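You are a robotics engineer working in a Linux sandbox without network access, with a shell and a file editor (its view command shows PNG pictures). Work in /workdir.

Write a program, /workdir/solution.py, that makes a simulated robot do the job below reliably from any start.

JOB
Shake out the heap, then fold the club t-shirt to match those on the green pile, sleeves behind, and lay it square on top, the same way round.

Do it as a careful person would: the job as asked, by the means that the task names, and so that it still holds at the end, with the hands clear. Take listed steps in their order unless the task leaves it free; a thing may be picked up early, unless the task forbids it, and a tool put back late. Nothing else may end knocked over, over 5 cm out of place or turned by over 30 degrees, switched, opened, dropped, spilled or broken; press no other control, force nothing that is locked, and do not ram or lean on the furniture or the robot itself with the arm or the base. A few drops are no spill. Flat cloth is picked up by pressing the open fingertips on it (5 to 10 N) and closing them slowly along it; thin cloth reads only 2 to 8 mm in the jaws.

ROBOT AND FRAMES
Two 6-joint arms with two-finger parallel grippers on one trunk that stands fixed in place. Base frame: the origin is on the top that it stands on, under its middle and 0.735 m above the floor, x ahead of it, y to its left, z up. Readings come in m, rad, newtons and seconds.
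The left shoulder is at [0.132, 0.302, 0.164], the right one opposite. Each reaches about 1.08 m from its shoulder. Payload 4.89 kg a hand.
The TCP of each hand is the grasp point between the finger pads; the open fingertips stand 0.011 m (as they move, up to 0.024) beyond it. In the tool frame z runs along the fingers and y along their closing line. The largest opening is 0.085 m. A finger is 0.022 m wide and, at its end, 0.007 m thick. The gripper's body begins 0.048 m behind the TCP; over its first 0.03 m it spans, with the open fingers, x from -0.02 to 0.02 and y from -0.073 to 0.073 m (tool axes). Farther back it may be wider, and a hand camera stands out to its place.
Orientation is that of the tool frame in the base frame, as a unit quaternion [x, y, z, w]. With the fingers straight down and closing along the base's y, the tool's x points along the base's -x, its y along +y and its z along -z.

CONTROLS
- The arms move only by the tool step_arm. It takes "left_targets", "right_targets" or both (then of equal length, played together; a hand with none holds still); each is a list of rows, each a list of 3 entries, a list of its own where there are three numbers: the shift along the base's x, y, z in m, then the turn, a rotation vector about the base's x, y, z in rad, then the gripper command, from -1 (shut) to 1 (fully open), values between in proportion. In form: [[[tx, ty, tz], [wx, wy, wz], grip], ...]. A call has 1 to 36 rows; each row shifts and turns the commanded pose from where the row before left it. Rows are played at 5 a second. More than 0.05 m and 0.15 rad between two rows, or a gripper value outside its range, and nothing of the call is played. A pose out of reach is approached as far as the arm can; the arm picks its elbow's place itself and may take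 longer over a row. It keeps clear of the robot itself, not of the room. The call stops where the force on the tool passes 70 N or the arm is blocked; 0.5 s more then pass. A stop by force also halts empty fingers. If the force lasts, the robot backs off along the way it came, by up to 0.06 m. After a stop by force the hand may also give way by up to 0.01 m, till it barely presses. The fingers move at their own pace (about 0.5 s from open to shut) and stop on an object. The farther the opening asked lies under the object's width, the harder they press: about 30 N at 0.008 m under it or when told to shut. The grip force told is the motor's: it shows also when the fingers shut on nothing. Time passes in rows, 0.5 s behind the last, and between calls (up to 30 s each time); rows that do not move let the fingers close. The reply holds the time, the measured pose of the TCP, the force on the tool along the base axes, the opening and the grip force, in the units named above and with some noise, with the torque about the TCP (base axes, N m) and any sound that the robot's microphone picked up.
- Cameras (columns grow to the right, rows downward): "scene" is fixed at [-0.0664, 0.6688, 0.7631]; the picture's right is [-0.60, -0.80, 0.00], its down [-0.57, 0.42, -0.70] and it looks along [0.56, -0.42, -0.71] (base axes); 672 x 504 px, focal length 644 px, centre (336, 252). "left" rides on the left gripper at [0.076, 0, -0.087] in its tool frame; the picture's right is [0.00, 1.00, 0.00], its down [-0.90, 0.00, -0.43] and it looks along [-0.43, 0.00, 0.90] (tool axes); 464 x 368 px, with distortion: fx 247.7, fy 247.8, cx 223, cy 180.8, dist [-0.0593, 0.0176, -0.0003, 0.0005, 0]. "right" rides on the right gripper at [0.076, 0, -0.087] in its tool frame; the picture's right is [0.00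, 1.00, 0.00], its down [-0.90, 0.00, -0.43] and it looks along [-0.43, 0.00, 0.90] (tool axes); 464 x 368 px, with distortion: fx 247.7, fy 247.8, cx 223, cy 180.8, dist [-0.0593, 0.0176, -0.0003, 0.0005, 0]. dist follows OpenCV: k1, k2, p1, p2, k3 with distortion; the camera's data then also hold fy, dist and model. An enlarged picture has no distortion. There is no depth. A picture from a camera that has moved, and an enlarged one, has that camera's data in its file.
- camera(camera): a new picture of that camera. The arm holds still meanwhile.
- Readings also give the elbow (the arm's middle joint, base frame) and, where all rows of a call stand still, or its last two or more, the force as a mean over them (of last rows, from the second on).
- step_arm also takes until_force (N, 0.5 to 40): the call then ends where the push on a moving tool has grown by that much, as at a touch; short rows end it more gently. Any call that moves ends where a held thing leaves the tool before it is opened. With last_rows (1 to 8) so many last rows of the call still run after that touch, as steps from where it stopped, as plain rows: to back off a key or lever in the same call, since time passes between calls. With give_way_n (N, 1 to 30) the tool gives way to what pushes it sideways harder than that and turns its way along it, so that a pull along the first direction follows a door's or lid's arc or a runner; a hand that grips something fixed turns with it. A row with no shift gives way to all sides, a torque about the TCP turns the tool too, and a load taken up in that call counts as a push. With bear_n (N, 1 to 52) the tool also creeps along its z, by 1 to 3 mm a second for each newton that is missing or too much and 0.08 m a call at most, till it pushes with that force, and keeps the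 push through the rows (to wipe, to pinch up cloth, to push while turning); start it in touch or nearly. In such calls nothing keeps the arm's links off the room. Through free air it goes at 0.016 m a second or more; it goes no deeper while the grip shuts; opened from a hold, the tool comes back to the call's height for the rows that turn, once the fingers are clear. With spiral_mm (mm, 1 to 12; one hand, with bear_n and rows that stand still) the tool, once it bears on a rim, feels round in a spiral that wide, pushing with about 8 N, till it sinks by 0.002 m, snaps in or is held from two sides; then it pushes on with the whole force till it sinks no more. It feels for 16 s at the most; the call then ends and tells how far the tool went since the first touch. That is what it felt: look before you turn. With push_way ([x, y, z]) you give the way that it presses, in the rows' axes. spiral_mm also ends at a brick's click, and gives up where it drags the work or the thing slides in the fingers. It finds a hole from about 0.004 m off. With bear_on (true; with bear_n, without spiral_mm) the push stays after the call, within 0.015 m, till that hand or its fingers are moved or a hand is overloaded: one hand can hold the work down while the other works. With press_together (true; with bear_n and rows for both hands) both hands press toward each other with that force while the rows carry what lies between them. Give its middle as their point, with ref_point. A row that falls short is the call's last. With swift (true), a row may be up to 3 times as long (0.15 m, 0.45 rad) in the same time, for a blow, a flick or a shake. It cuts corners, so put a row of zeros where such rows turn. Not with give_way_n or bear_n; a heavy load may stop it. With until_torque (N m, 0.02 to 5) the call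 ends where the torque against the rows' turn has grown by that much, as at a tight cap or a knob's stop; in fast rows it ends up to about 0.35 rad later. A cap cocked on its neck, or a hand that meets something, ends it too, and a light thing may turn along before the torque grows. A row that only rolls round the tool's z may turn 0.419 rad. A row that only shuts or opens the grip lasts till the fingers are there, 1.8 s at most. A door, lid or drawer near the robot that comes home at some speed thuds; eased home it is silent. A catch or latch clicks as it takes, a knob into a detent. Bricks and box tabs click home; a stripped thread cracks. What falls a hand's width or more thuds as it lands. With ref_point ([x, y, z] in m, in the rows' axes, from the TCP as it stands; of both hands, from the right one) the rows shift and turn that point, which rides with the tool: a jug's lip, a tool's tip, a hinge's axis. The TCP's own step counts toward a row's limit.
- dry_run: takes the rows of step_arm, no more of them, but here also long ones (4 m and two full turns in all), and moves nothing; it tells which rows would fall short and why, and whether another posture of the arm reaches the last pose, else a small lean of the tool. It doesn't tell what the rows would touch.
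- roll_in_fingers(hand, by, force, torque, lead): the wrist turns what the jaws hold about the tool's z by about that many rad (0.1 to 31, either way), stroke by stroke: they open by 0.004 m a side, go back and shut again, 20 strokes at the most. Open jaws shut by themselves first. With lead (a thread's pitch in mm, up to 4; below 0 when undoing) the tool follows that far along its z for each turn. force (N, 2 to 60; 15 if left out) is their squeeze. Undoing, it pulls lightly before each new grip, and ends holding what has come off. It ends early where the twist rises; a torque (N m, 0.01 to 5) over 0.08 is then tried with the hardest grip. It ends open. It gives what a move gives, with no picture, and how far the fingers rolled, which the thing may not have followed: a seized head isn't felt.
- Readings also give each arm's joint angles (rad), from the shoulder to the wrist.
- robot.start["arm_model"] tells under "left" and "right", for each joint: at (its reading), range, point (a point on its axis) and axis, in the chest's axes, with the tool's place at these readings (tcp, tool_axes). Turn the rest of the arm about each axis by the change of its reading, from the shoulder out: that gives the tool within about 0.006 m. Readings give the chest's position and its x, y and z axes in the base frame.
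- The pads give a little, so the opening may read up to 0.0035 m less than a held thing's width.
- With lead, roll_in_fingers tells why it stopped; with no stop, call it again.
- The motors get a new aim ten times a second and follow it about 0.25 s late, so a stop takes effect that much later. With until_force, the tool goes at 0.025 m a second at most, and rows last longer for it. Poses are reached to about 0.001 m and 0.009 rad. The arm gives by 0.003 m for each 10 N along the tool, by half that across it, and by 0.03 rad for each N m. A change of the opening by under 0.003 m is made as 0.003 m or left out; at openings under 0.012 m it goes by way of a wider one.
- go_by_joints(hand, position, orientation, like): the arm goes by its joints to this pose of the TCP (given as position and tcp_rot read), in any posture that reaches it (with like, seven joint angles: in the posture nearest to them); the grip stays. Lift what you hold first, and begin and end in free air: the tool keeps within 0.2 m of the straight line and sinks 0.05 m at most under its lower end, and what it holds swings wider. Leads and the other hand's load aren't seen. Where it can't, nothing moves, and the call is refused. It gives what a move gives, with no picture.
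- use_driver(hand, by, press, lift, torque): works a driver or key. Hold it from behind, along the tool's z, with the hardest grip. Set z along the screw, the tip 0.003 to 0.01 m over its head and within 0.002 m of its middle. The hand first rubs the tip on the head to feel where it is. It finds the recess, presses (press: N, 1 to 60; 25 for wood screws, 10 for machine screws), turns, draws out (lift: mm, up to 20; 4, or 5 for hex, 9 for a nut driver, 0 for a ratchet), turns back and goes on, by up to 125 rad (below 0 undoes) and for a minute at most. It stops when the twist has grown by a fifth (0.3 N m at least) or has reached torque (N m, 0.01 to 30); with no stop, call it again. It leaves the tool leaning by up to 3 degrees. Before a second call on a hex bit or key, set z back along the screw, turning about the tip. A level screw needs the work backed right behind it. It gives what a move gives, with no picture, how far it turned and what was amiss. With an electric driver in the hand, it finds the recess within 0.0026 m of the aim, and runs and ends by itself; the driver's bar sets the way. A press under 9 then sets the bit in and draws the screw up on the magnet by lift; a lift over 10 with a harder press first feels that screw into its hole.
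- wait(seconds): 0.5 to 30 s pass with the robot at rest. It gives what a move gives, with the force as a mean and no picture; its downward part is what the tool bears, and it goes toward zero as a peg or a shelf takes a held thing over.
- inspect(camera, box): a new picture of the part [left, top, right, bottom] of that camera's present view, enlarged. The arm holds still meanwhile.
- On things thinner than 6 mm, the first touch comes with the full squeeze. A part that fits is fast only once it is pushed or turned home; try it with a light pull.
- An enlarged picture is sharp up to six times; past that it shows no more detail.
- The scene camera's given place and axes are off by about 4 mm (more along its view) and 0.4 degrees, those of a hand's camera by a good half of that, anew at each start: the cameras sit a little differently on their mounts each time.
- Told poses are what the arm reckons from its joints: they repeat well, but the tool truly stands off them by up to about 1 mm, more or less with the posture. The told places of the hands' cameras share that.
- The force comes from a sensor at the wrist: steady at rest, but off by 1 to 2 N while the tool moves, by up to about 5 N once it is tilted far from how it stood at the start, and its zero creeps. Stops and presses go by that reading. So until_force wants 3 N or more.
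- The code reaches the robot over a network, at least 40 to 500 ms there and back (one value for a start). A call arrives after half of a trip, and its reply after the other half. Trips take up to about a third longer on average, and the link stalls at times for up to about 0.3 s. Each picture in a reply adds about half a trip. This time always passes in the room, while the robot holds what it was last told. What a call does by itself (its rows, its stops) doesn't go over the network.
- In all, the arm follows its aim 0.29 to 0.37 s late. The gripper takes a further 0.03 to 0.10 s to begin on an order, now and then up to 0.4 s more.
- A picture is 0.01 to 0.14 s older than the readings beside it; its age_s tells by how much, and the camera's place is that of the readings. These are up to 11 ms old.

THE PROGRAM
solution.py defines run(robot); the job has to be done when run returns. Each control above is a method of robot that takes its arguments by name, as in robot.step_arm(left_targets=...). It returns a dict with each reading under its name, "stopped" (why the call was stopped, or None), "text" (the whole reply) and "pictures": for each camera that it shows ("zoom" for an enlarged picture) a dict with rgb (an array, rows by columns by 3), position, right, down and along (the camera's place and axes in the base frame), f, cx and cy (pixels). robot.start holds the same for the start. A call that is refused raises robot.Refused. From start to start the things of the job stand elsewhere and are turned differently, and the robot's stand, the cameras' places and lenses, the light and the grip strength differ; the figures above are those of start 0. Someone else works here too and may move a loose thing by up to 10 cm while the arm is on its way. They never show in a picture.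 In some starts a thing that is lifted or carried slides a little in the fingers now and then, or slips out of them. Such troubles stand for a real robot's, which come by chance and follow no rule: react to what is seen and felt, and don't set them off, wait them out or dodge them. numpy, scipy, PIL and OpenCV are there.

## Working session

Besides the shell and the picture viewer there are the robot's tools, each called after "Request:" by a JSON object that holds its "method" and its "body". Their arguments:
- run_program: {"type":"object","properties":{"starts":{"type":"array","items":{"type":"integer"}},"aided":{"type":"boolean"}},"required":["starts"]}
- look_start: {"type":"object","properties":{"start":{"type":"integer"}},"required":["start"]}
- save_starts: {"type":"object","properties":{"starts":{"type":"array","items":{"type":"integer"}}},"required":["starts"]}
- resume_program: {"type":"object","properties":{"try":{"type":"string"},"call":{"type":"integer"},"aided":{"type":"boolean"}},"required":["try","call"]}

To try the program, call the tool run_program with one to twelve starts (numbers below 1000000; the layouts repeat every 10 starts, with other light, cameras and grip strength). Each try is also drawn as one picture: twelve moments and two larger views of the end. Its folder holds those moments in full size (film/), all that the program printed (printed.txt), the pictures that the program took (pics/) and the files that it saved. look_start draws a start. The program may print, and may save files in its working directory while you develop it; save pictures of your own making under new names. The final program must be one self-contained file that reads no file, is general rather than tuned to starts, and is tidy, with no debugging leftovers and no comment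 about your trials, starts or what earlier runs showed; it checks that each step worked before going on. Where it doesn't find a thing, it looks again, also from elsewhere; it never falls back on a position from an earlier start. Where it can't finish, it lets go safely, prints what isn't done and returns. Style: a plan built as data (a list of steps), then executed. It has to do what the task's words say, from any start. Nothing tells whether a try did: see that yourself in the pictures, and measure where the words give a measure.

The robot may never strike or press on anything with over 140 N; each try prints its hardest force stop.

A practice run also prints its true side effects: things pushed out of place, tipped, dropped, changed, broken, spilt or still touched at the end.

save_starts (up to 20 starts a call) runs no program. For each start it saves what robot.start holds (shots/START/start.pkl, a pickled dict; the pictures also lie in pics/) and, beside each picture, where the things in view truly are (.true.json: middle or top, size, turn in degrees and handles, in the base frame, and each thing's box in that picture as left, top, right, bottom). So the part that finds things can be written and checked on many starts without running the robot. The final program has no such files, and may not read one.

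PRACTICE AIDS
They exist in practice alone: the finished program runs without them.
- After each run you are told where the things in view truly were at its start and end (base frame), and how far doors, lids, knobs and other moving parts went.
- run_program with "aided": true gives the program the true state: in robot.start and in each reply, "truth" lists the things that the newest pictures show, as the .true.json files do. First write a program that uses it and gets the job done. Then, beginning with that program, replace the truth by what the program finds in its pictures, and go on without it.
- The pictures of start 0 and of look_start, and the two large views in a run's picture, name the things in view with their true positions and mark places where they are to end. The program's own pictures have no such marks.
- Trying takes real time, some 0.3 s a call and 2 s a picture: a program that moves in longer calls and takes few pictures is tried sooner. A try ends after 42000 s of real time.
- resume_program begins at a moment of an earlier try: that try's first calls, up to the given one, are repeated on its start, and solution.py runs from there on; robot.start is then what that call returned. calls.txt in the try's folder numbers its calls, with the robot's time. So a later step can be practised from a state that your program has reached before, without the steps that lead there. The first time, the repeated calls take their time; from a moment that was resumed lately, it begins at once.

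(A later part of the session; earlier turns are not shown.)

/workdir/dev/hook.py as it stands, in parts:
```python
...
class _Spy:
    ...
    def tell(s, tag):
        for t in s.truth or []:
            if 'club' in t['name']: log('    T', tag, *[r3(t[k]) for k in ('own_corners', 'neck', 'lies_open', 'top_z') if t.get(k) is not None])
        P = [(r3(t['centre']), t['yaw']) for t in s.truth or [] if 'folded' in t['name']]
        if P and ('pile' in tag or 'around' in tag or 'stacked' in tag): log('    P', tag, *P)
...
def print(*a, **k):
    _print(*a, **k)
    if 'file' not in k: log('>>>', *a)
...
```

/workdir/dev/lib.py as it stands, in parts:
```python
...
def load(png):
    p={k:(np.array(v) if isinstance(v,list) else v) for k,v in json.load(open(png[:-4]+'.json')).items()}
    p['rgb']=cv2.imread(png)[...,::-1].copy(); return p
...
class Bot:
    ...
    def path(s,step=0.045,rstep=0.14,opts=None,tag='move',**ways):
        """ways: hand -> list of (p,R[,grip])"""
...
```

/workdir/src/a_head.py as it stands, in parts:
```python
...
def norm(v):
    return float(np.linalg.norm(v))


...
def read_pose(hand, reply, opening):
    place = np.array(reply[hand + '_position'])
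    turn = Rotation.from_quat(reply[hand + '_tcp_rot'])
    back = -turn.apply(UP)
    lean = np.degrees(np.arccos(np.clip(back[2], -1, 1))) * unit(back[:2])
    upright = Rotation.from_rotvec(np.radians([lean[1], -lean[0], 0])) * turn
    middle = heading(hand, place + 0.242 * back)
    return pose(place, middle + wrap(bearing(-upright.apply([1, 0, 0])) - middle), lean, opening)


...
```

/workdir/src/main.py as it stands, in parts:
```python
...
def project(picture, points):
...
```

View /workdir/runs/023_start23/film.png

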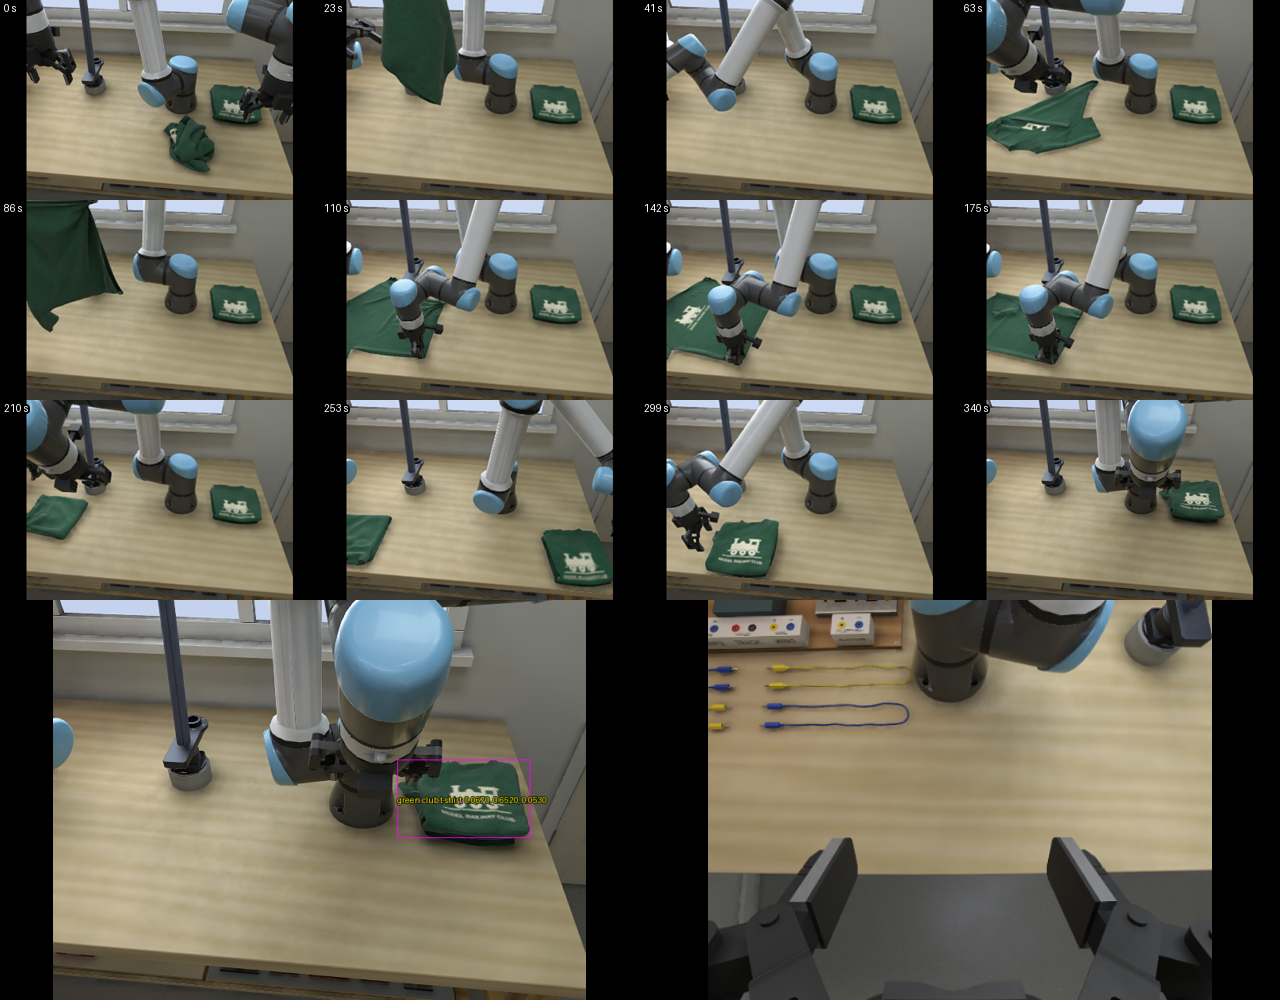

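```bash
cd /workdir; cat dev/mont.py; for s in 20 21 22 23 24 25; do echo == $s; grep -E "T (fold_first_side|fold_second_side|find_strip|fold_in_half|set_aside|lay_on_pile)|= (lay_on_pile|find_strip|find_folded|find_set_aside|find_stacked|find_face_up|find_one_side_in)|P lay_on|>>>" runs/023_start$s/log.txt | cut -c1-170; done; ls runs/023_start23/pics
```

```text
import sys
from PIL import Image, ImageDraw
def mont(files,out,cols=3,w=None):
    ims=[Image.open(f).convert('RGB') for f in files]
    if w: ims=[i.resize((w,int(i.height*w/i.width)),Image.LANCZOS) for i in ims]
    W=max(i.width for i in ims);H=max(i.height for i in ims)
    M=Image.new('RGB',(W*min(cols,len(ims)),H*((len(ims)+cols-1)//cols)))
    for k,(i,f) in enumerate(zip(ims,files)):
        M.paste(i,(W*(k%cols),H*(k//cols)))
        ImageDraw.Draw(M).text((W*(k%cols)+3,H*(k//cols)+3),f.split('/')[-1] if '/pics/' in f or '/film/' in f else '/'.join(f.split('/')[-2:]),fill=(255,255,0))
    M.save(out)
if __name__=='__main__':
    mont(sys.argv[3:],'/workdir/m.png',int(sys.argv[1]),int(sys.argv[2]) or None)
== 20
>>> Cannot turn it over and fold one side in yet: the shirt does not lie flat.
  = find_face_up c54 (F([.244,.194],-97.4) 1 [.414,.159] [.467,-.206]) 
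    T fold_first_side [[.21,.158,.013],[.425,.122,.004],[.459,-.265,.001],[.196,-.207,.01]] [.176,-.303,.002] .79 .029
  = find_one_side_in c65 (F([.262,.156],-100.8) 1 [.427,.12] [.467,-.256]) 
    T fold_second_side [[.211,.158,.013],[.302,.135,.018],[.163,-.201,.026],[.191,-.208,.008]] [.173,-.305,.002] .58 .03
  = find_strip c72 (F([.216,-.072],-102.5) .472) 
    T find_strip [[.211,.158,.013],[.302,.135,.018],[.163,-.201,.026],[.191,-.208,.008]] [.173,-.305,.002] .58 .03
    T fold_in_half [[.126,-.201,.016],[.225,-.236,.005],[.173,-.135,.018],[.206,-.139,.007]] [.189,-.236,.002] .3 .051
  = find_folded c81 (F([.204,-.115],-102.5) .247) 
    T set_aside [[.427,-.207,.015],[.435,-.108,.004],[.35,-.178,.018],[.346,-.144,.007]] [.445,-.14,.002] .3 .048
  = find_set_aside c87 (F([.327,-.15],0.0) .244) 
  = find_set_aside c104 (F([.326,-.15],0.0) .242) 
  = lay_on_pile c111  
    T lay_on_pile [[.294,.041,.02],[.276,.221,.053],[.312,.131,.046],[.292,.143,.052]] [.233,.181,.043] .32 .078
    P lay_on_pile ('[.349,.152,.031]', 92.0) ('[.343,.154,.01]', 90.0)
>>> Cannot slide the pile back yet: the shirt does not lie square on the pile.
>>> Cannot turn it over and fold one side in yet: the shirt does not lie flat.
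>>> Cannot lay the shirt flat yet: no side of the shirt lies open.
>>> Not done: turn it over and fold one side in; fold the other side in; fold it in half; set it aside; slide the pile out; lay the shirt on the pile; slide the pile back
== 21
>>> Cannot turn it over and fold one side in yet: the shirt does not lie open and face up.
  = find_face_up c60 (F([.243,.167],-98.3) 1 [.415,.138] [.462,-.229]) 
    T fold_first_side [[.198,.157,.008],[.427,.12,.007],[.451,-.265,.001],[.201,-.217,.006]] [.17,-.307,.002] .78 .028
  = find_one_side_in c71 (F([.253,.153],-100.6) 1 [.425,.116] [.454,-.257]) 
    T fold_second_side [[.202,.158,.009],[.294,.133,.014],[.151,-.204,.025],[.214,-.218,.006]] [.176,-.31,.002] .57 .027
  = find_strip c78 (F([.215,-.078],-100.5) .466) 
    T find_strip [[.202,.158,.009],[.294,.133,.014],[.151,-.204,.025],[.214,-.218,.006]] [.176,-.31,.002] .57 .027
    T fold_in_half [[.121,-.227,.01],[.23,-.251,.008],[.161,-.136,.02],[.225,-.148,.005]] [.182,-.237,.002] .28 .043
  = find_folded c87 (F([.202,-.125],-102.2) .229) 
    T set_aside [[.438,-.209,.009],[.437,-.105,.006],[.343,-.19,.015],[.339,-.126,.005]] [.436,-.149,.002] .28 .039
  = find_set_aside c93 (F([.322,-.153],-1.1) .232) 
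  = find_set_aside c110 (F([.322,-.153],-0.9) .231) 
  = lay_on_pile c117  
    T lay_on_pile [[.276,.063,.05],[.26,.235,.048],[.308,.132,.051],[.311,.167,.057]] [.259,.157,.044] .28 .081
    P lay_on_pile ('[.352,.15,.031]', 92.0) ('[.345,.153,.01]', 90.0)
>>> Cannot slide the pile back yet: the shirt does not lie square on the pile.
>>> Failed to take the shirt off the pile: the cloth slipped from the fingers.
>>> Cannot shake out the heap yet: the shirt is not to be seen.
>>> Cannot shake out the heap yet: the shirt is not to be seen.
>>> Cannot shake out the heap yet: the shirt is not to be seen.
>>> Cannot shake out the heap yet: the shirt is not to be seen.
>>> Cannot shake out the heap yet: the shirt is not to be seen.
>>> Cannot have the pile out of the way yet: it has been tried often enough.
>>> Not done: have the pile out of the way; shake out the heap; lay the shirt flat; turn it over and fold one side in; fold the other side in; fold it in half; set it asi
== 22
>>> Cannot turn it over and fold one side in yet: the shirt does not lie open and face up.
  = find_face_up c54 (F([.237,.169],-97.8) 1 [.409,.141] [.458,-.224]) 
    T fold_first_side [[.201,.153,.011],[.416,.118,.013],[.454,-.27,.001],[.204,-.203,.018]] [.169,-.31,.002] .78 .028
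  = find_one_side_in c65 (F([.253,.149],-100.5) 1 [.41,.115] [.458,-.261]) 
    T fold_second_side [[.201,.153,.011],[.293,.13,.017],[.159,-.21,.02],[.215,-.204,.013]] [.178,-.314,.002] .57 .027
  = find_strip c72 (F([.216,-.082],-98.1) .468) 
    T find_strip [[.201,.153,.011],[.293,.13,.017],[.159,-.21,.02],[.215,-.204,.013]] [.178,-.314,.002] .57 .027
    T fold_in_half [[.132,-.244,.013],[.24,-.251,.007],[.172,-.138,.015],[.229,-.126,.012]] [.193,-.238,.002] .29 .034
  = find_folded c81 (F([.211,-.13],-96.7) .233) 
    T set_aside [[.446,-.216,.01],[.439,-.109,.007],[.34,-.186,.01],[.316,-.133,.011]] [.431,-.155,.002] .28 .034
  = find_set_aside c87 (F([.323,-.153],0.0) .232) 
  = find_set_aside c104 (F([.322,-.153],-0.8) .233) 
  = lay_on_pile c111  
    T lay_on_pile [[.286,.059,.05],[.273,.223,.053],[.305,.139,.05],[.337,.15,.057]] [.256,.149,.043] .28 .078
    P lay_on_pile ('[.354,.151,.031]', 91.0) ('[.347,.154,.01]', 89.0)
>>> Cannot slide the pile back yet: the shirt does not lie square on the pile.
>>> Cannot shake out the heap yet: the shirt is not to be seen.
>>> Cannot shake out the heap yet: the shirt is not to be seen.
>>> Cannot shake out the heap yet: the shirt is not to be seen.
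>>> Cannot shake out the heap yet: the shirt is not to be seen.
>>> Cannot shake out the heap yet: the shirt is not to be seen.
>>> Cannot have the pile out of the way yet: it has been tried often enough.
>>> Not done: have the pile out of the way; shake out the heap; lay the shirt flat; turn it over and fold one side in; fold the other side in; fold it in half; set it asi
== 23
>>> Cannot turn it over and fold one side in yet: the shirt does not lie open and face up.
  = find_face_up c54 (F([.235,.17],-98.4) 1 [.411,.138] [.458,-.223]) 
    T fold_first_side [[.206,.16,.015],[.412,.118,.012],[.451,-.268,.001],[.209,-.215,.007]] [.169,-.309,.002] .77 .025
  = find_one_side_in c65 (F([.246,.15],-100.2) 1 [.41,.112] [.454,-.257]) 
    T fold_second_side [[.208,.162,.015],[.273,.135,.012],[.146,-.21,.026],[.219,-.216,.005]] [.174,-.311,.002] .55 .029
  = find_strip c72 (F([.207,-.079],-100.7) .464) 
    T find_strip [[.208,.162,.015],[.273,.135,.012],[.146,-.21,.026],[.219,-.216,.005]] [.174,-.311,.002] .55 .029
    T fold_in_half [[.137,-.244,.005],[.206,-.248,.005],[.155,-.135,.019],[.231,-.137,.005]] [.186,-.231,.002] .28 .034
  = find_folded c81 (F([.194,-.127],-99.6) .235) 
    T set_aside [[.45,-.182,.004],[.438,-.117,.004],[.342,-.185,.015],[.325,-.112,.005]] [.427,-.137,.002] .28 .036
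  = find_set_aside c87 (F([.323,-.145],1.5) .236) 
  = find_set_aside c104 (F([.323,-.145],1.9) .236) 
  = lay_on_pile c111  
    T lay_on_pile [[.279,.001,.002],[.271,.182,.052],[.324,.117,.046],[.33,.174,.063]] [.259,.163,.043] .29 .077
    P lay_on_pile ('[.352,.151,.031]', 91.0) ('[.346,.154,.01]', 89.0)
  = find_stacked c113 S([.362,.147],0.053,w103) 
>>> The shirt lies folded on the pile.
== 24
>>> Cannot lay the shirt flat yet: no side of the shirt lies open.
>>> Cannot turn it over and fold one side in yet: the shirt does not lie flat.
>>> Failed to lay the shirt flat: the hands did not have a side of the shirt.
>>> Cannot lay the shirt flat yet: no side of the shirt lies open.
>>> Cannot turn it over and fold one side in yet: the shirt does not lie open and face up.
  = find_face_up c128 (F([.239,-.166],97.8) -1 [.41,-.14] [.458,.233]) 
    T fold_first_side [[.432,-.127,.008],[.195,-.157,.007],[.197,.212,.01],[.458,.259,.001]] [.173,.302,.002] .8 .027
  = find_one_side_in c139 (F([.255,-.158],100.0) -1 [.425,-.124] [.464,.249]) 
    T fold_second_side [[.294,-.139,.017],[.196,-.157,.007],[.199,.212,.005],[.154,.203,.022]] [.177,.304,.002] .58 .028
  = find_strip c146 (F([.215,.074],98.6) .464) 
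    T find_strip [[.294,-.139,.017],[.196,-.157,.007],[.199,.212,.005],[.154,.203,.022]] [.177,.304,.002] .58 .028
    T fold_in_half [[.239,.247,.009],[.137,.236,.012],[.211,.138,.005],[.165,.131,.017]] [.19,.231,.002] .3 .033
  = find_folded c155 (F([.205,.126],96.8) .231) 
    T set_aside [[.451,-.19,.01],[.449,-.09,.006],[.345,-.153,.005],[.342,-.107,.011]] [.44,-.139,.002] .29 .033
  = find_set_aside c161 (F([.331,-.145],3.4) .233) 
  = find_set_aside c178 (F([.331,-.146],2.6) .232) 
  = lay_on_pile c185  
    T lay_on_pile [[.28,.084,.062],[.267,.276,.019],[.323,.157,.056],[.337,.179,.046]] [.255,.143,.045] .3 .081
    P lay_on_pile ('[.351,.15,.031]', 92.0) ('[.345,.153,.01]', 90.0)
  = find_stacked c187 S([.361,.155],0.054,w101) 
>>> Not done: take the hands clear
== 25
>>> Cannot lay the shirt flat yet: no side of the shirt lies open.
>>> Cannot turn it over and fold one side in yet: the shirt does not lie open and face up.
  = find_face_up c73 (F([.225,-.166],94.9) -1 [.399,-.143] [.468,.223]) 
    T fold_first_side [[.42,-.128,.013],[.198,-.153,.016],[.2,.21,.01],[.456,.26,.004]] [.172,.301,.002] .78 .028
  = find_one_side_in c84 (F([.244,-.157],98.2) -1 [.411,-.127] [.464,.25]) 
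    T fold_second_side [[.293,-.137,.022],[.199,-.154,.016],[.214,.211,.008],[.16,.206,.018]] [.178,.304,.002] .57 .029
  = find_strip c91 (F([.215,.073],98.0) .463) 
    T find_strip [[.293,-.137,.022],[.199,-.154,.016],[.214,.211,.008],[.16,.206,.018]] [.178,.304,.002] .57 .029
    T fold_in_half [[.216,.22,.003],[.15,.215,.006],[.228,.137,.007],[.173,.136,.011]] [.192,.231,.002] .29 .039
  = find_folded c100 (F([.212,.118],98.7) .231) 
    T set_aside [[.429,-.168,.003],[.435,-.104,.007],[.345,-.168,.006],[.355,-.117,.011]] [.443,-.148,.002] .3 .039
  = find_set_aside c106 (F([.325,-.148],0.0) .232) 
  = find_set_aside c123 (F([.324,-.148],0.0) .23) 
  = lay_on_pile c130  
    T lay_on_pile [[.278,.084,.053],[.277,.292,.028],[.311,.154,.054],[.319,.186,.047]] [.255,.168,.043] .32 .075
    P lay_on_pile ('[.35,.151,.031]', 92.0) ('[.343,.153,.01]', 90.0)
>>> Cannot slide the pile back yet: the shirt does not lie square on the pile.
>>> Failed to have the pile out of the way: the pile did not follow the hand.
>>> Cannot shake out the heap yet: the shirt is not to be seen.
>>> Cannot shake out the heap yet: the shirt is not to be seen.
>>> Cannot shake out the heap yet: the shirt is not to be seen.
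>>> Cannot shake out the heap yet: the shirt is not to be seen.
>>> Cannot have the pile out of the way yet: it has been tried often enough.
>>> Not done: have the pile out of the way; shake out the heap; lay the shirt flat; turn it over and fold one side in; fold the other side in; fold it in half; set it asi
>>> Failed to put the pile back: a hand did not reach its place.
>>> Failed to put the pile back: a hand did not reach its place.
>>> Failed to put the pile back: a hand did not reach its place.
>>> Failed to put the pile back: a hand did not reach its place.
>>> Failed to put the pile back: a hand did not reach its place.
>>> Failed to put the pile back: a hand did not reach its place.
>>> Failed to put the pile back: a hand did not reach its place.
>>> Failed to put the pile back: a hand did not reach its place.
>>> Failed to put the pile back: a hand did not reach its place.
>>> Failed to put the pile back: a hand did not reach its place.
>>> Failed to put the pile back: a hand did not reach its place.
>>> The pile is not back in its place.
000_left.json
000_left.png
000_right.json
000_right.png
000_scene.json
000_scene.png
003_left.json
003_left.png
006_left.json
006_left.png
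007_right.json
007_right.png
009_left.json
009_left.png
010_right.json
010_right.png
016_right.json
016_right.png
018_right.json
018_right.png
023_left.json
023_left.png
025_left.json
025_left.png
038_left.json
038_left.png
039_right.json
039_right.png
054_left.json
054_left.png
055_right.json
055_right.png
056_left.json
056_left.png
057_right.json
057_right.png
071_left.json
071_left.png
072_right.json
072_right.png
085_left.json
085_left.png
086_right.json
086_right.png
094_left.json
094_left.png
095_right.json
095_right.png
105_left.json
105_left.png
106_right.json
106_right.png
112_left.json
112_left.png
113_right.json
113_right.png
115_left.json
115_left.png
122_left.json
122_left.png
130_left.json
130_left.png
132_left.json
132_left.png
133_right.json
133_right.png
143_left.json
143_left.png
150_left.json
150_left.png
157_left.json
157_left.png
164_left.json
164_left.png
166_left.json
166_left.png
```

```bash
cd /workdir; cat > dev/crop.py <<'EOF'
# crop.py COLS SIZE HALF HEIGHT pkl[:x,y] ...  -> rectified colour top views
import sys, pickle, numpy as np, cv2
sys.path.insert(0,'/workdir/src'); import main as M
cols,size,half,h=int(sys.argv[1]),int(sys.argv[2]),float(sys.argv[3]),float(sys.argv[4])
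tiles=[]
for a in sys.argv[5:]:
    f,*c=a.split(':')
    P,T=pickle.load(open(f,'rb'))
    sh=[t for t in T or [] if 'club' in t['name']]
    c=np.array(eval(c[0])) if c else np.array(sh[0]['centre'][:2])
    g=np.linspace(-half,half,size)
    X,Y=np.meshgrid(c[0]+g,c[1]+g,indexing='ij')
    pts=np.dstack([X,Y,np.full_like(X,h)])
    out=np.zeros((size,size,3),'u1'); near=np.full(X.shape,np.inf)
    for p in P:
        u,v=M.project(p,pts)
        ok=(u>0)&(u<463)&(v>0)&(v<367)&~((v>214)&(abs(u-p['cx'])>75)|(v>330))
        d=np.linalg.norm(pts-p['position'],axis=-1)+~ok
        im=cv2.remap(p['rgb'],u.astype('f4'),v.astype('f4'),cv2.INTER_CUBIC)
        out[d<near]=im[d<near]; near=np.minimum(near,d)
    out=(255*(out/255.)**0.6).astype('u1')
    for t in sh:
        for k,q in enumerate(t['own_corners']+[t['neck']]):
            cv2.putText(out,'0123N'[k],(int((q[1]-c[1]+half)/2/half*size)-4,int((q[0]-c[0]+half)/2/half*size)+4),0,0.4,(255,0,0),1)
    cv2.putText(out,f[-22:],(2,12),0,0.4,(255,255,0),1)
    tiles.append(out)
while len(tiles)%cols: tiles.append(tiles[0]*0)
cv2.imwrite('/workdir/m.png',np.vstack([np.hstack(tiles[i:i+cols]) for i in range(0,len(tiles),cols)])[...,::-1])
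EOF
python3 dev/crop.py 3 450 0.17 0.05 runs/023_start20/pile_113.pkl:0.35,0.15 runs/023_start21/pile_119.pkl:0.35,0.15 runs/023_start22/pile_113.pkl:0.35,0.15 runs/023_start23/pile_113.pkl:0.35,0.15 runs/023_start24/pile_187.pkl:0.35,0.15 runs/023_start25/pile_132.pkl:0.35,0.15; python3 -c "
import pickle
P,T=pickle.load(open('runs/023_start23/pile_113.pkl','rb'))
for t in T: print(t)
"
```

```text
{'name': 'green club t-shirt', 'centre': [0.369, 0.146, 0.053], 'corners': [[0.471, 0.048, 0.046], [0.469, 0.255, 0.063], [0.25, 0.258, 0.056], [0.276, 0.004, 0.01]], 'top_z': 0.077, 'own_corners': [[0.279, 0.001, 0.002], [0.271, 0.182, 0.052], [0.324, 0.117, 0.046], [0.33, 0.174, 0.063]], 'lies_open': 0.29, 'neck': [0.259, 0.163, 0.043]}
{'name': 'folded green t-shirt', 'centre': [0.352, 0.151, 0.031], 'size': [0.215, 0.244, 0.021], 'yaw': 91.0, 'tilt': 0, 'foot_top_z': [0.021, 0.041]}
{'name': 'folded green t-shirt', 'centre': [0.346, 0.154, 0.01], 'size': [0.215, 0.244, 0.021], 'yaw': 89.0, 'tilt': 0, 'foot_top_z': [-0.002, 0.022]}
```

View /workdir/m.png

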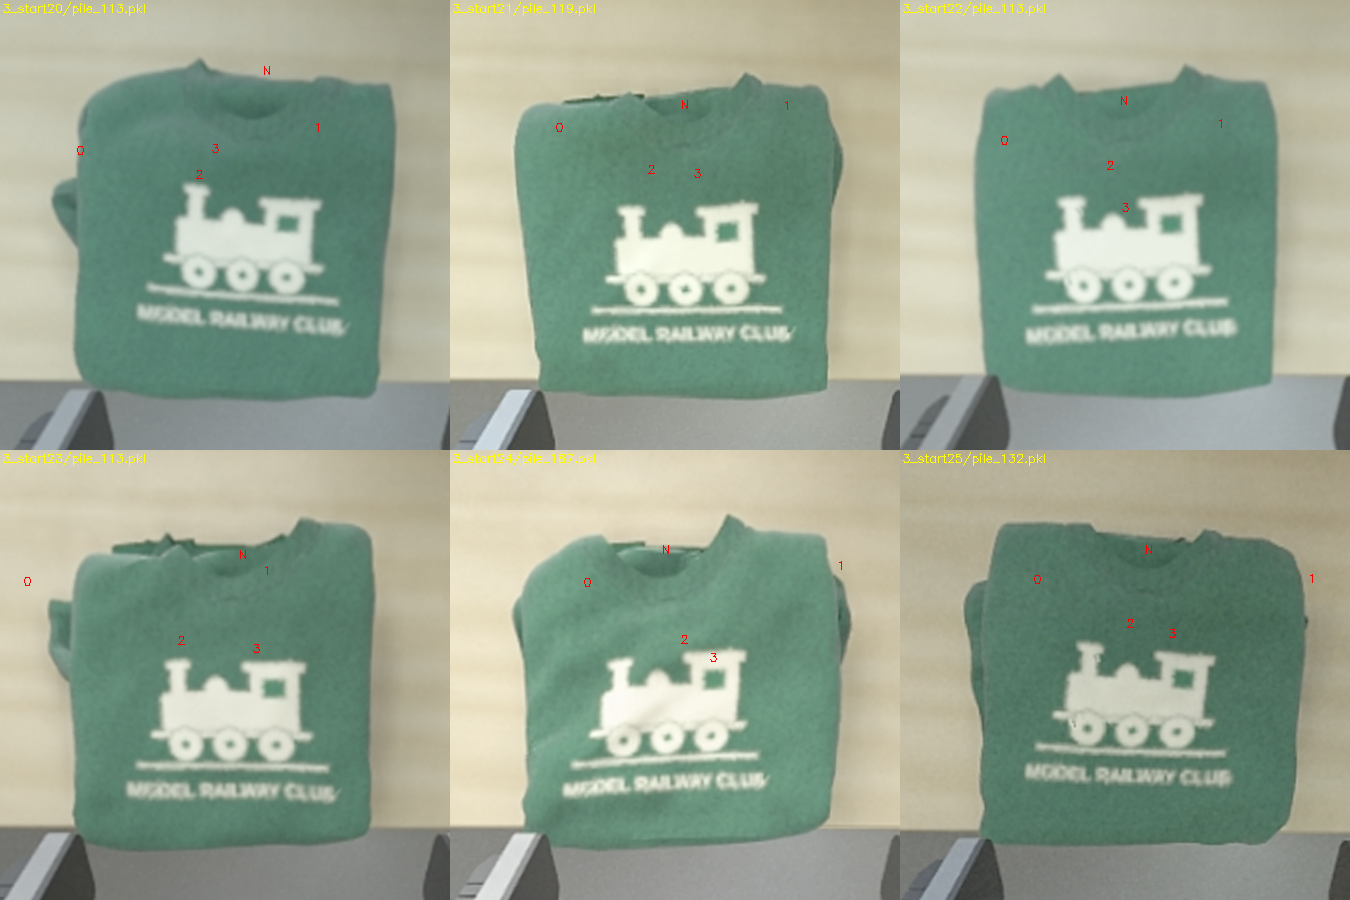

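```bash
cd /workdir; python3 dev/crop.py 3 520 0.26 0.008 runs/023_start20/top_072.pkl runs/023_start21/top_078.pkl runs/023_start22/top_072.pkl runs/023_start23/top_072.pkl runs/023_start24/top_146.pkl runs/023_start25/top_091.pkl; cp m.png m1.png;  python3 dev/crop.py 6 260 0.16 0.012 runs/023_start20/top_081.pkl runs/023_start21/top_087.pkl runs/023_start22/top_081.pkl runs/023_start23/top_081.pkl runs/023_start24/top_155.pkl runs/023_start25/top_100.pkl runs/023_start20/top_087.pkl runs/023_start21/top_093.pkl runs/023_start22/top_087.pkl runs/023_start23/top_087.pkl runs/023_start24/top_161.pkl runs/023_start25/top_106.pkl
```

```text
(no output)
```

View /workdir/m1.png

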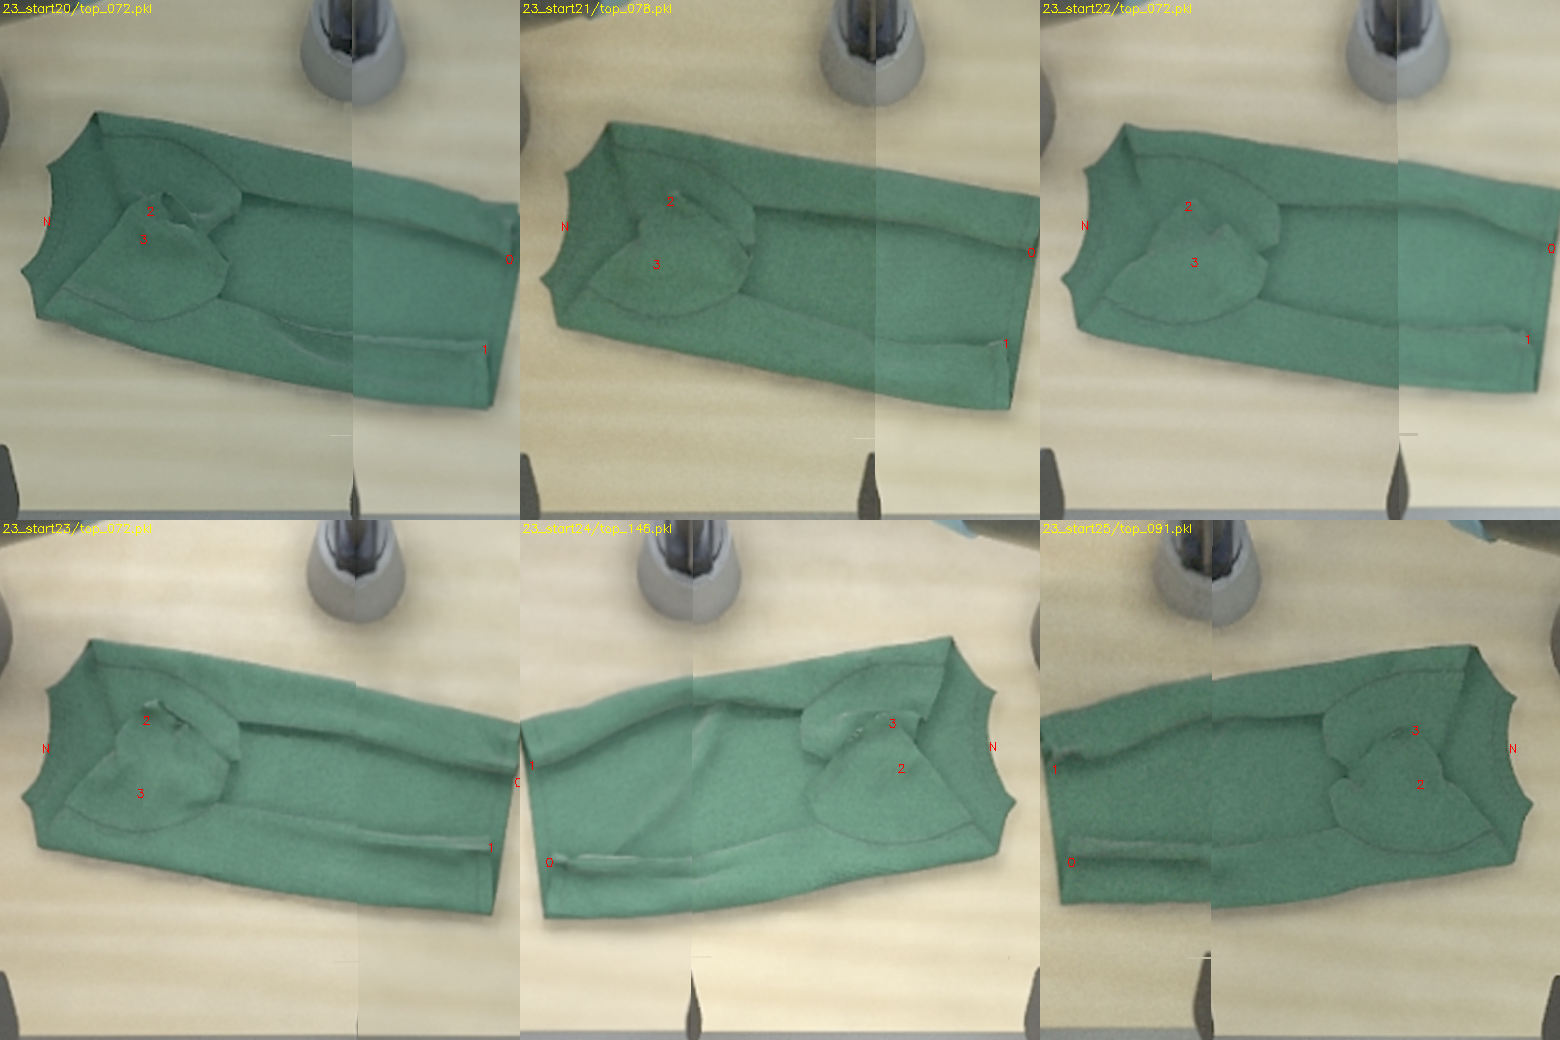

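View /workdir/m.png

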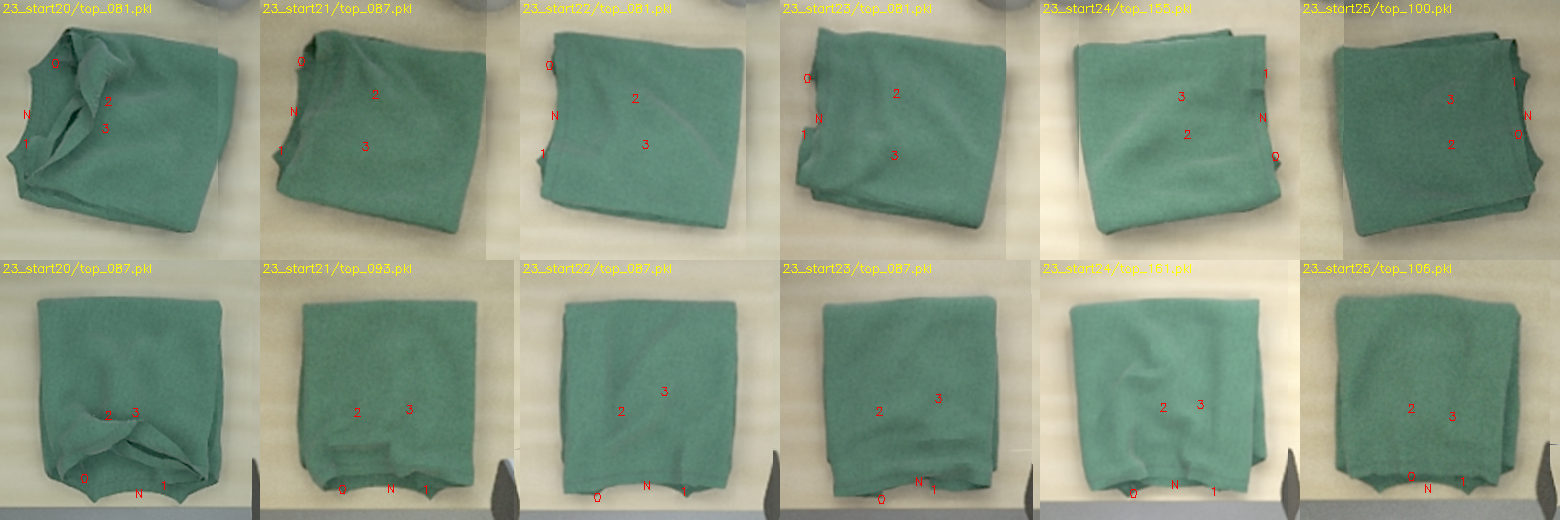

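```bash
cd /workdir; for s in 20 21 22 23 24 25; do echo == $s; awk '/= find_strip/{f=1} f&&/^\[c/{n++; if(n>=2&&n<=5) print} f&&/T (pinch|fold_over)/{m++; if(m<=2)print}' runs/023_start$s/log.txt | cut -c1-200;  grep -A3 -E "= find_set_aside" runs/023_start$s/log.txt | grep bear_n | cut -c1-200; grep -E "box" runs/023_start$s/log.txt | sed -n 9,10p; done; python3 - <<'EOF'
import pickle
for f in ['20/pile_113','21/pile_119','22/pile_113','24/pile_187','25/pile_132']:
    P,T=pickle.load(open(f'runs/023_start{f}.pkl','rb'))
    print(f,T[0]['centre'],T[0]['corners'],T[1]['centre'],T[1]['yaw'])
EOF
```

```text
== 20
[c74 1817s 213.7] 8r bear_n  l:[.336,.111,.03][-193,21,-4] F[1.5,3.9,9.6] o0.004 r:[.19,.143,.029][168,-5,1] F[.8,2.3,6.1] o0.0073
    T pinch [[.207,.14,.007],[.306,.124,.03],[.164,-.199,.027],[.191,-.207,.008]] [.173,-.305,.002] .57 .03
[c75 1838s 215.2] 4r  l:[.352,.187,.031][-192,21,-5] F[.9,.3,.2] o0.004 r:[.209,.23,.03][168,-5,1] F[-.3,-1.9,2.0] o0.0029
[c76 1902s 220.5] 22r  l:[.265,-.213,.044][-192,21,-5] F[.7,1.3,-.5] o0.004 r:[.118,-.18,.045][168,-5,2] F[.0,.0,-.1] o0.0029
    T fold_over [[.135,-.183,.024],[.232,-.205,.043],[.173,-.136,.018],[.206,-.14,.006]] [.188,-.236,.002] .3 .054
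[c77 1926s 223.1] 9r  l:[.254,-.261,.154][-192,21,-5] F[.4,.4,-1.2] o0.04 r:[.106,-.229,.155][168,8,25] F[-.2,.7,-1.3] o0.04
[c106 2166s 301.6] 8r bear_n  l:[.244,-.075,.034][-90,0,9] F[-1.9,.5,9.0] o0.0084 r:[.246,-.224,.032][90,4,-4] F[-3.9,-.9,1.3] o0.0073
    box (F([.358,.151],-1.6) .246 .246) fill 0.95
    box (F([.358,.151],-1.6) .246 .246) fill 0.95
== 21
[c80 1691s 213.4] 8r bear_n  l:[.329,.107,.03][-191,21,-4] F[1.5,2.3,5.6] o0.0076 r:[.183,.133,.028][170,-5,1] F[.0,2.5,7.3] o0.0076
    T pinch [[.198,.133,.015],[.31,.117,.028],[.151,-.204,.025],[.214,-.218,.006]] [.176,-.31,.002] .56 .028
[c81 1723s 215.6] 4r  l:[.345,.195,.031][-190,22,-4] F[2.2,-.6,.5] o0.0043 r:[.199,.221,.029][170,-5,1] F[-.4,-2.1,3.9] o0.0076
[c82 1791s 221.0] 23r  l:[.269,-.213,.044][-190,22,-4] F[2.0,.2,.7] o0.0043 r:[.122,-.184,.046][170,-4,3] F[-.1,-.2,1.0] o0.0043
    T fold_over [[.133,-.186,.035],[.247,-.214,.042],[.161,-.133,.02],[.224,-.143,.005]] [.185,-.235,.002] .28 .045
[c83 1820s 223.3] 8r  l:[.26,-.261,.155][-190,22,-4] F[1.8,-.1,-.3] o0.0403 r:[.113,-.234,.155][169,8,25] F[-.3,-.3,-.4] o0.0399
[c112 2030s 297.9] 8r bear_n  l:[.248,-.077,.033][-91,0,9] F[-2.3,-1.3,8.0] o0.0073 r:[.246,-.225,.033][89,4,-4] F[-2.7,.3,7.3] o0.0076
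    box (F([.362,.152],0.0) .238 .234) fill 0.96
    box (F([.362,.152],0.0) .238 .234) fill 0.96
== 22
[c74 1766s 228.3] 8r bear_n  l:[.322,.107,.03][-188,22,-3] F[1.1,2.1,7.0] o0.0081 r:[.174,.13,.029][172,-5,1] F[-.4,1.8,5.6] o0.0065
    T pinch [[.189,.133,.013],[.302,.113,.019],[.16,-.209,.02],[.215,-.202,.013]] [.178,-.313,.002] .54 .029
[c75 1793s 230.2] 4r  l:[.333,.196,.03][-188,22,-3] F[-.1,-.7,2.4] o0.0077 r:[.185,.218,.03][172,-5,1] F[-.4,-.6,1.7] o0.0059
[c76 1868s 235.8] 22r  l:[.277,-.216,.045][-188,22,-3] F[-.5,.4,1.1] o0.0068 r:[.128,-.193,.046][172,-4,5] F[.0,.2,.1] o0.0031
    T fold_over [[.146,-.19,.028],[.256,-.211,.034],[.171,-.137,.015],[.229,-.127,.012]] [.193,-.238,.002] .28 .048
[c77 1897s 238.6] 8r  l:[.27,-.265,.154][-188,22,-3] F[.1,-.5,.4] o0.0403 r:[.122,-.242,.155][172,8,25] F[-.3,.8,-.8] o0.04
[c106 2131s 321.6] 8r bear_n  l:[.247,-.077,.032][-91,0,9] F[-3.0,-.8,6.6] o0.0068 r:[.245,-.226,.032][90,4,-4] F[-3.1,.8,9.9] o0.0081
    box (F([.359,.151],0.0) .224 .24) fill 0.98
    box (F([.359,.151],0.0) .224 .24) fill 0.98
== 23
[c74 1631s 195.1] 8r bear_n  l:[.319,.103,.03][-191,21,-4] F[.9,1.7,6.3] o0.0068 r:[.173,.133,.029][170,-5,1] F[-.1,2.6,6.4] o0.0044
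    T pinch [[.205,.14,.031],[.282,.132,.015],[.147,-.208,.026],[.219,-.215,.005]] [.174,-.31,.002] .54 .031
[c75 1653s 196.5] 4r  l:[.336,.192,.032][-191,22,-4] F[.3,-1.2,1.7] o0.0068 r:[.19,.22,.029][169,-5,1] F[.4,-.8,1.8] o0.0044
[c76 1728s 201.8] 22r  l:[.262,-.214,.044][-191,22,-4] F[.5,-.5,1.8] o0.0068 r:[.114,-.185,.046][169,-5,3] F[-.1,.3,.3] o0.0044
    T fold_over [[.146,-.181,.049],[.229,-.193,.034],[.155,-.136,.019],[.231,-.137,.005]] [.185,-.232,.002] .26 .049
[c77 1754s 204.0] 8r  l:[.252,-.263,.154][-191,21,-4] F[.1,-.6,.5] o0.04 r:[.105,-.234,.156][170,8,27] F[.1,1.9,-1.0] o0.0396
[c106 1964s 277.6] 8r bear_n  l:[.241,-.074,.033][-88,0,9] F[-3.1,-.2,8.7] o0.0084 r:[.249,-.22,.033][92,3,-5] F[-2.8,-1.1,7.2] o0.0077
    box (F([.361,.144],3.4) .239 .236) fill 0.95
    box (F([.361,.144],3.4) .239 .236) fill 0.95
== 24
[c148 3680s 424.9] 8r bear_n  l:[.174,-.135,.029][-171,-5,0] F[1.1,-1.4,7.2] o0.0036 r:[.321,-.113,.03][188,22,3] F[.0,-2.7,7.2] o0.0073
    T pinch [[.294,-.124,.027],[.193,-.134,.018],[.199,.211,.005],[.154,.202,.022]] [.177,.304,.002] .57 .027
[c149 3698s 426.6] 4r  l:[.187,-.222,.03][-171,-5,-1] F[.4,1.1,1.7] o0.0036 r:[.333,-.201,.03][188,22,3] F[-.5,.5,2.7] o0.0067
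[c150 3754s 432.0] 22r  l:[.126,.183,.045][-171,-4,-3] F[.6,.4,1.0] o0.0036 r:[.275,.207,.045][189,21,3] F[-.5,-.5,1.2] o0.0039
    T fold_over [[.246,.201,.043],[.145,.185,.035],[.211,.138,.005],[.165,.13,.017]] [.189,.231,.002] .29 .045
[c151 3774s 434.5] 8r  l:[.118,.232,.155][-171,4,-19] F[.5,.0,-.8] o0.0403 r:[.267,.256,.156][188,22,3] F[-.1,-.3,.5] o0.04
[c180 3990s 511.5] 8r bear_n  l:[.251,-.075,.033][-87,0,9] F[-2.5,-.8,9.2] o0.0064 r:[.258,-.223,.033][93,3,-6] F[-2.0,.9,7.4] o0.0076
    box (F([.36,.156],2.9) .244 .235) fill 0.95
    box (F([.36,.156],2.9) .244 .235) fill 0.95
== 25
[c93 2260s 258.4] 8r bear_n  l:[.172,-.135,.03][-172,-5,-1] F[.3,-2.0,6.4] o0.0067 r:[.318,-.115,.029][188,21,3] F[-1.3,-4.5,1.5] o0.0081
    T pinch [[.268,-.128,.022],[.199,-.136,.024],[.214,.21,.008],[.16,.205,.018]] [.178,.304,.002] .55 .031
[c94 2285s 259.9] 4r  l:[.184,-.222,.03][-172,-5,-1] F[-1.0,1.8,2.5] o0.0067 r:[.33,-.203,.03][188,22,3] F[-.4,-.9,.9] o0.0075
[c95 2366s 265.1] 22r  l:[.127,.183,.045][-172,-5,-2] F[-.1,-.2,.0] o0.0035 r:[.277,.205,.044][188,22,3] F[-1.2,-1.1,.4] o0.0075
    T fold_over [[.221,.221,.014],[.156,.187,.037],[.228,.137,.007],[.173,.136,.012]] [.192,.231,.002] .29 .046
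[c96 2392s 267.4] 8r  l:[.12,.232,.155][-172,4,-19] F[-.5,.8,-1.6] o0.0397 r:[.269,.254,.154][188,22,3] F[-.9,-1.2,-.2] o0.04
[c125 2587s 342.4] 8r bear_n  l:[.249,-.074,.034][-90,0,9] F[-2.5,.0,7.3] o0.0067 r:[.249,-.221,.033][90,3,-5] F[-2.9,-1.3,7.4] o0.0081
    box (F([.357,.159],0.0) .248 .239) fill 0.96
    box (F([.357,.159],0.0) .248 .239) fill 0.96
20/pile_113 [0.362, 0.153, 0.054] [[0.477, 0.258, 0.053], [0.24, 0.271, 0.05], [0.253, 0.041, 0.043], [0.462, 0.043, 0.058]] [0.349, 0.152, 0.031] 92.0
21/pile_119 [0.363, 0.156, 0.055] [[0.472, 0.051, 0.06], [0.474, 0.261, 0.063], [0.245, 0.259, 0.047], [0.265, 0.044, 0.056]] [0.352, 0.15, 0.031] 92.0
22/pile_113 [0.367, 0.153, 0.058] [[0.468, 0.049, 0.062], [0.473, 0.257, 0.064], [0.244, 0.254, 0.05], [0.257, 0.048, 0.053]] [0.354, 0.151, 0.031] 91.0
24/pile_187 [0.367, 0.153, 0.055] [[0.474, 0.038, 0.057], [0.46, 0.263, 0.056], [0.262, 0.275, 0.03], [0.272, 0.047, 0.056]] [0.351, 0.15, 0.031] 92.0
25/pile_132 [0.36, 0.161, 0.052] [[0.468, 0.044, 0.056], [0.46, 0.271, 0.058], [0.248, 0.279, 0.039], [0.236, 0.059, 0.052]] [0.35, 0.151, 0.031] 92.0
```

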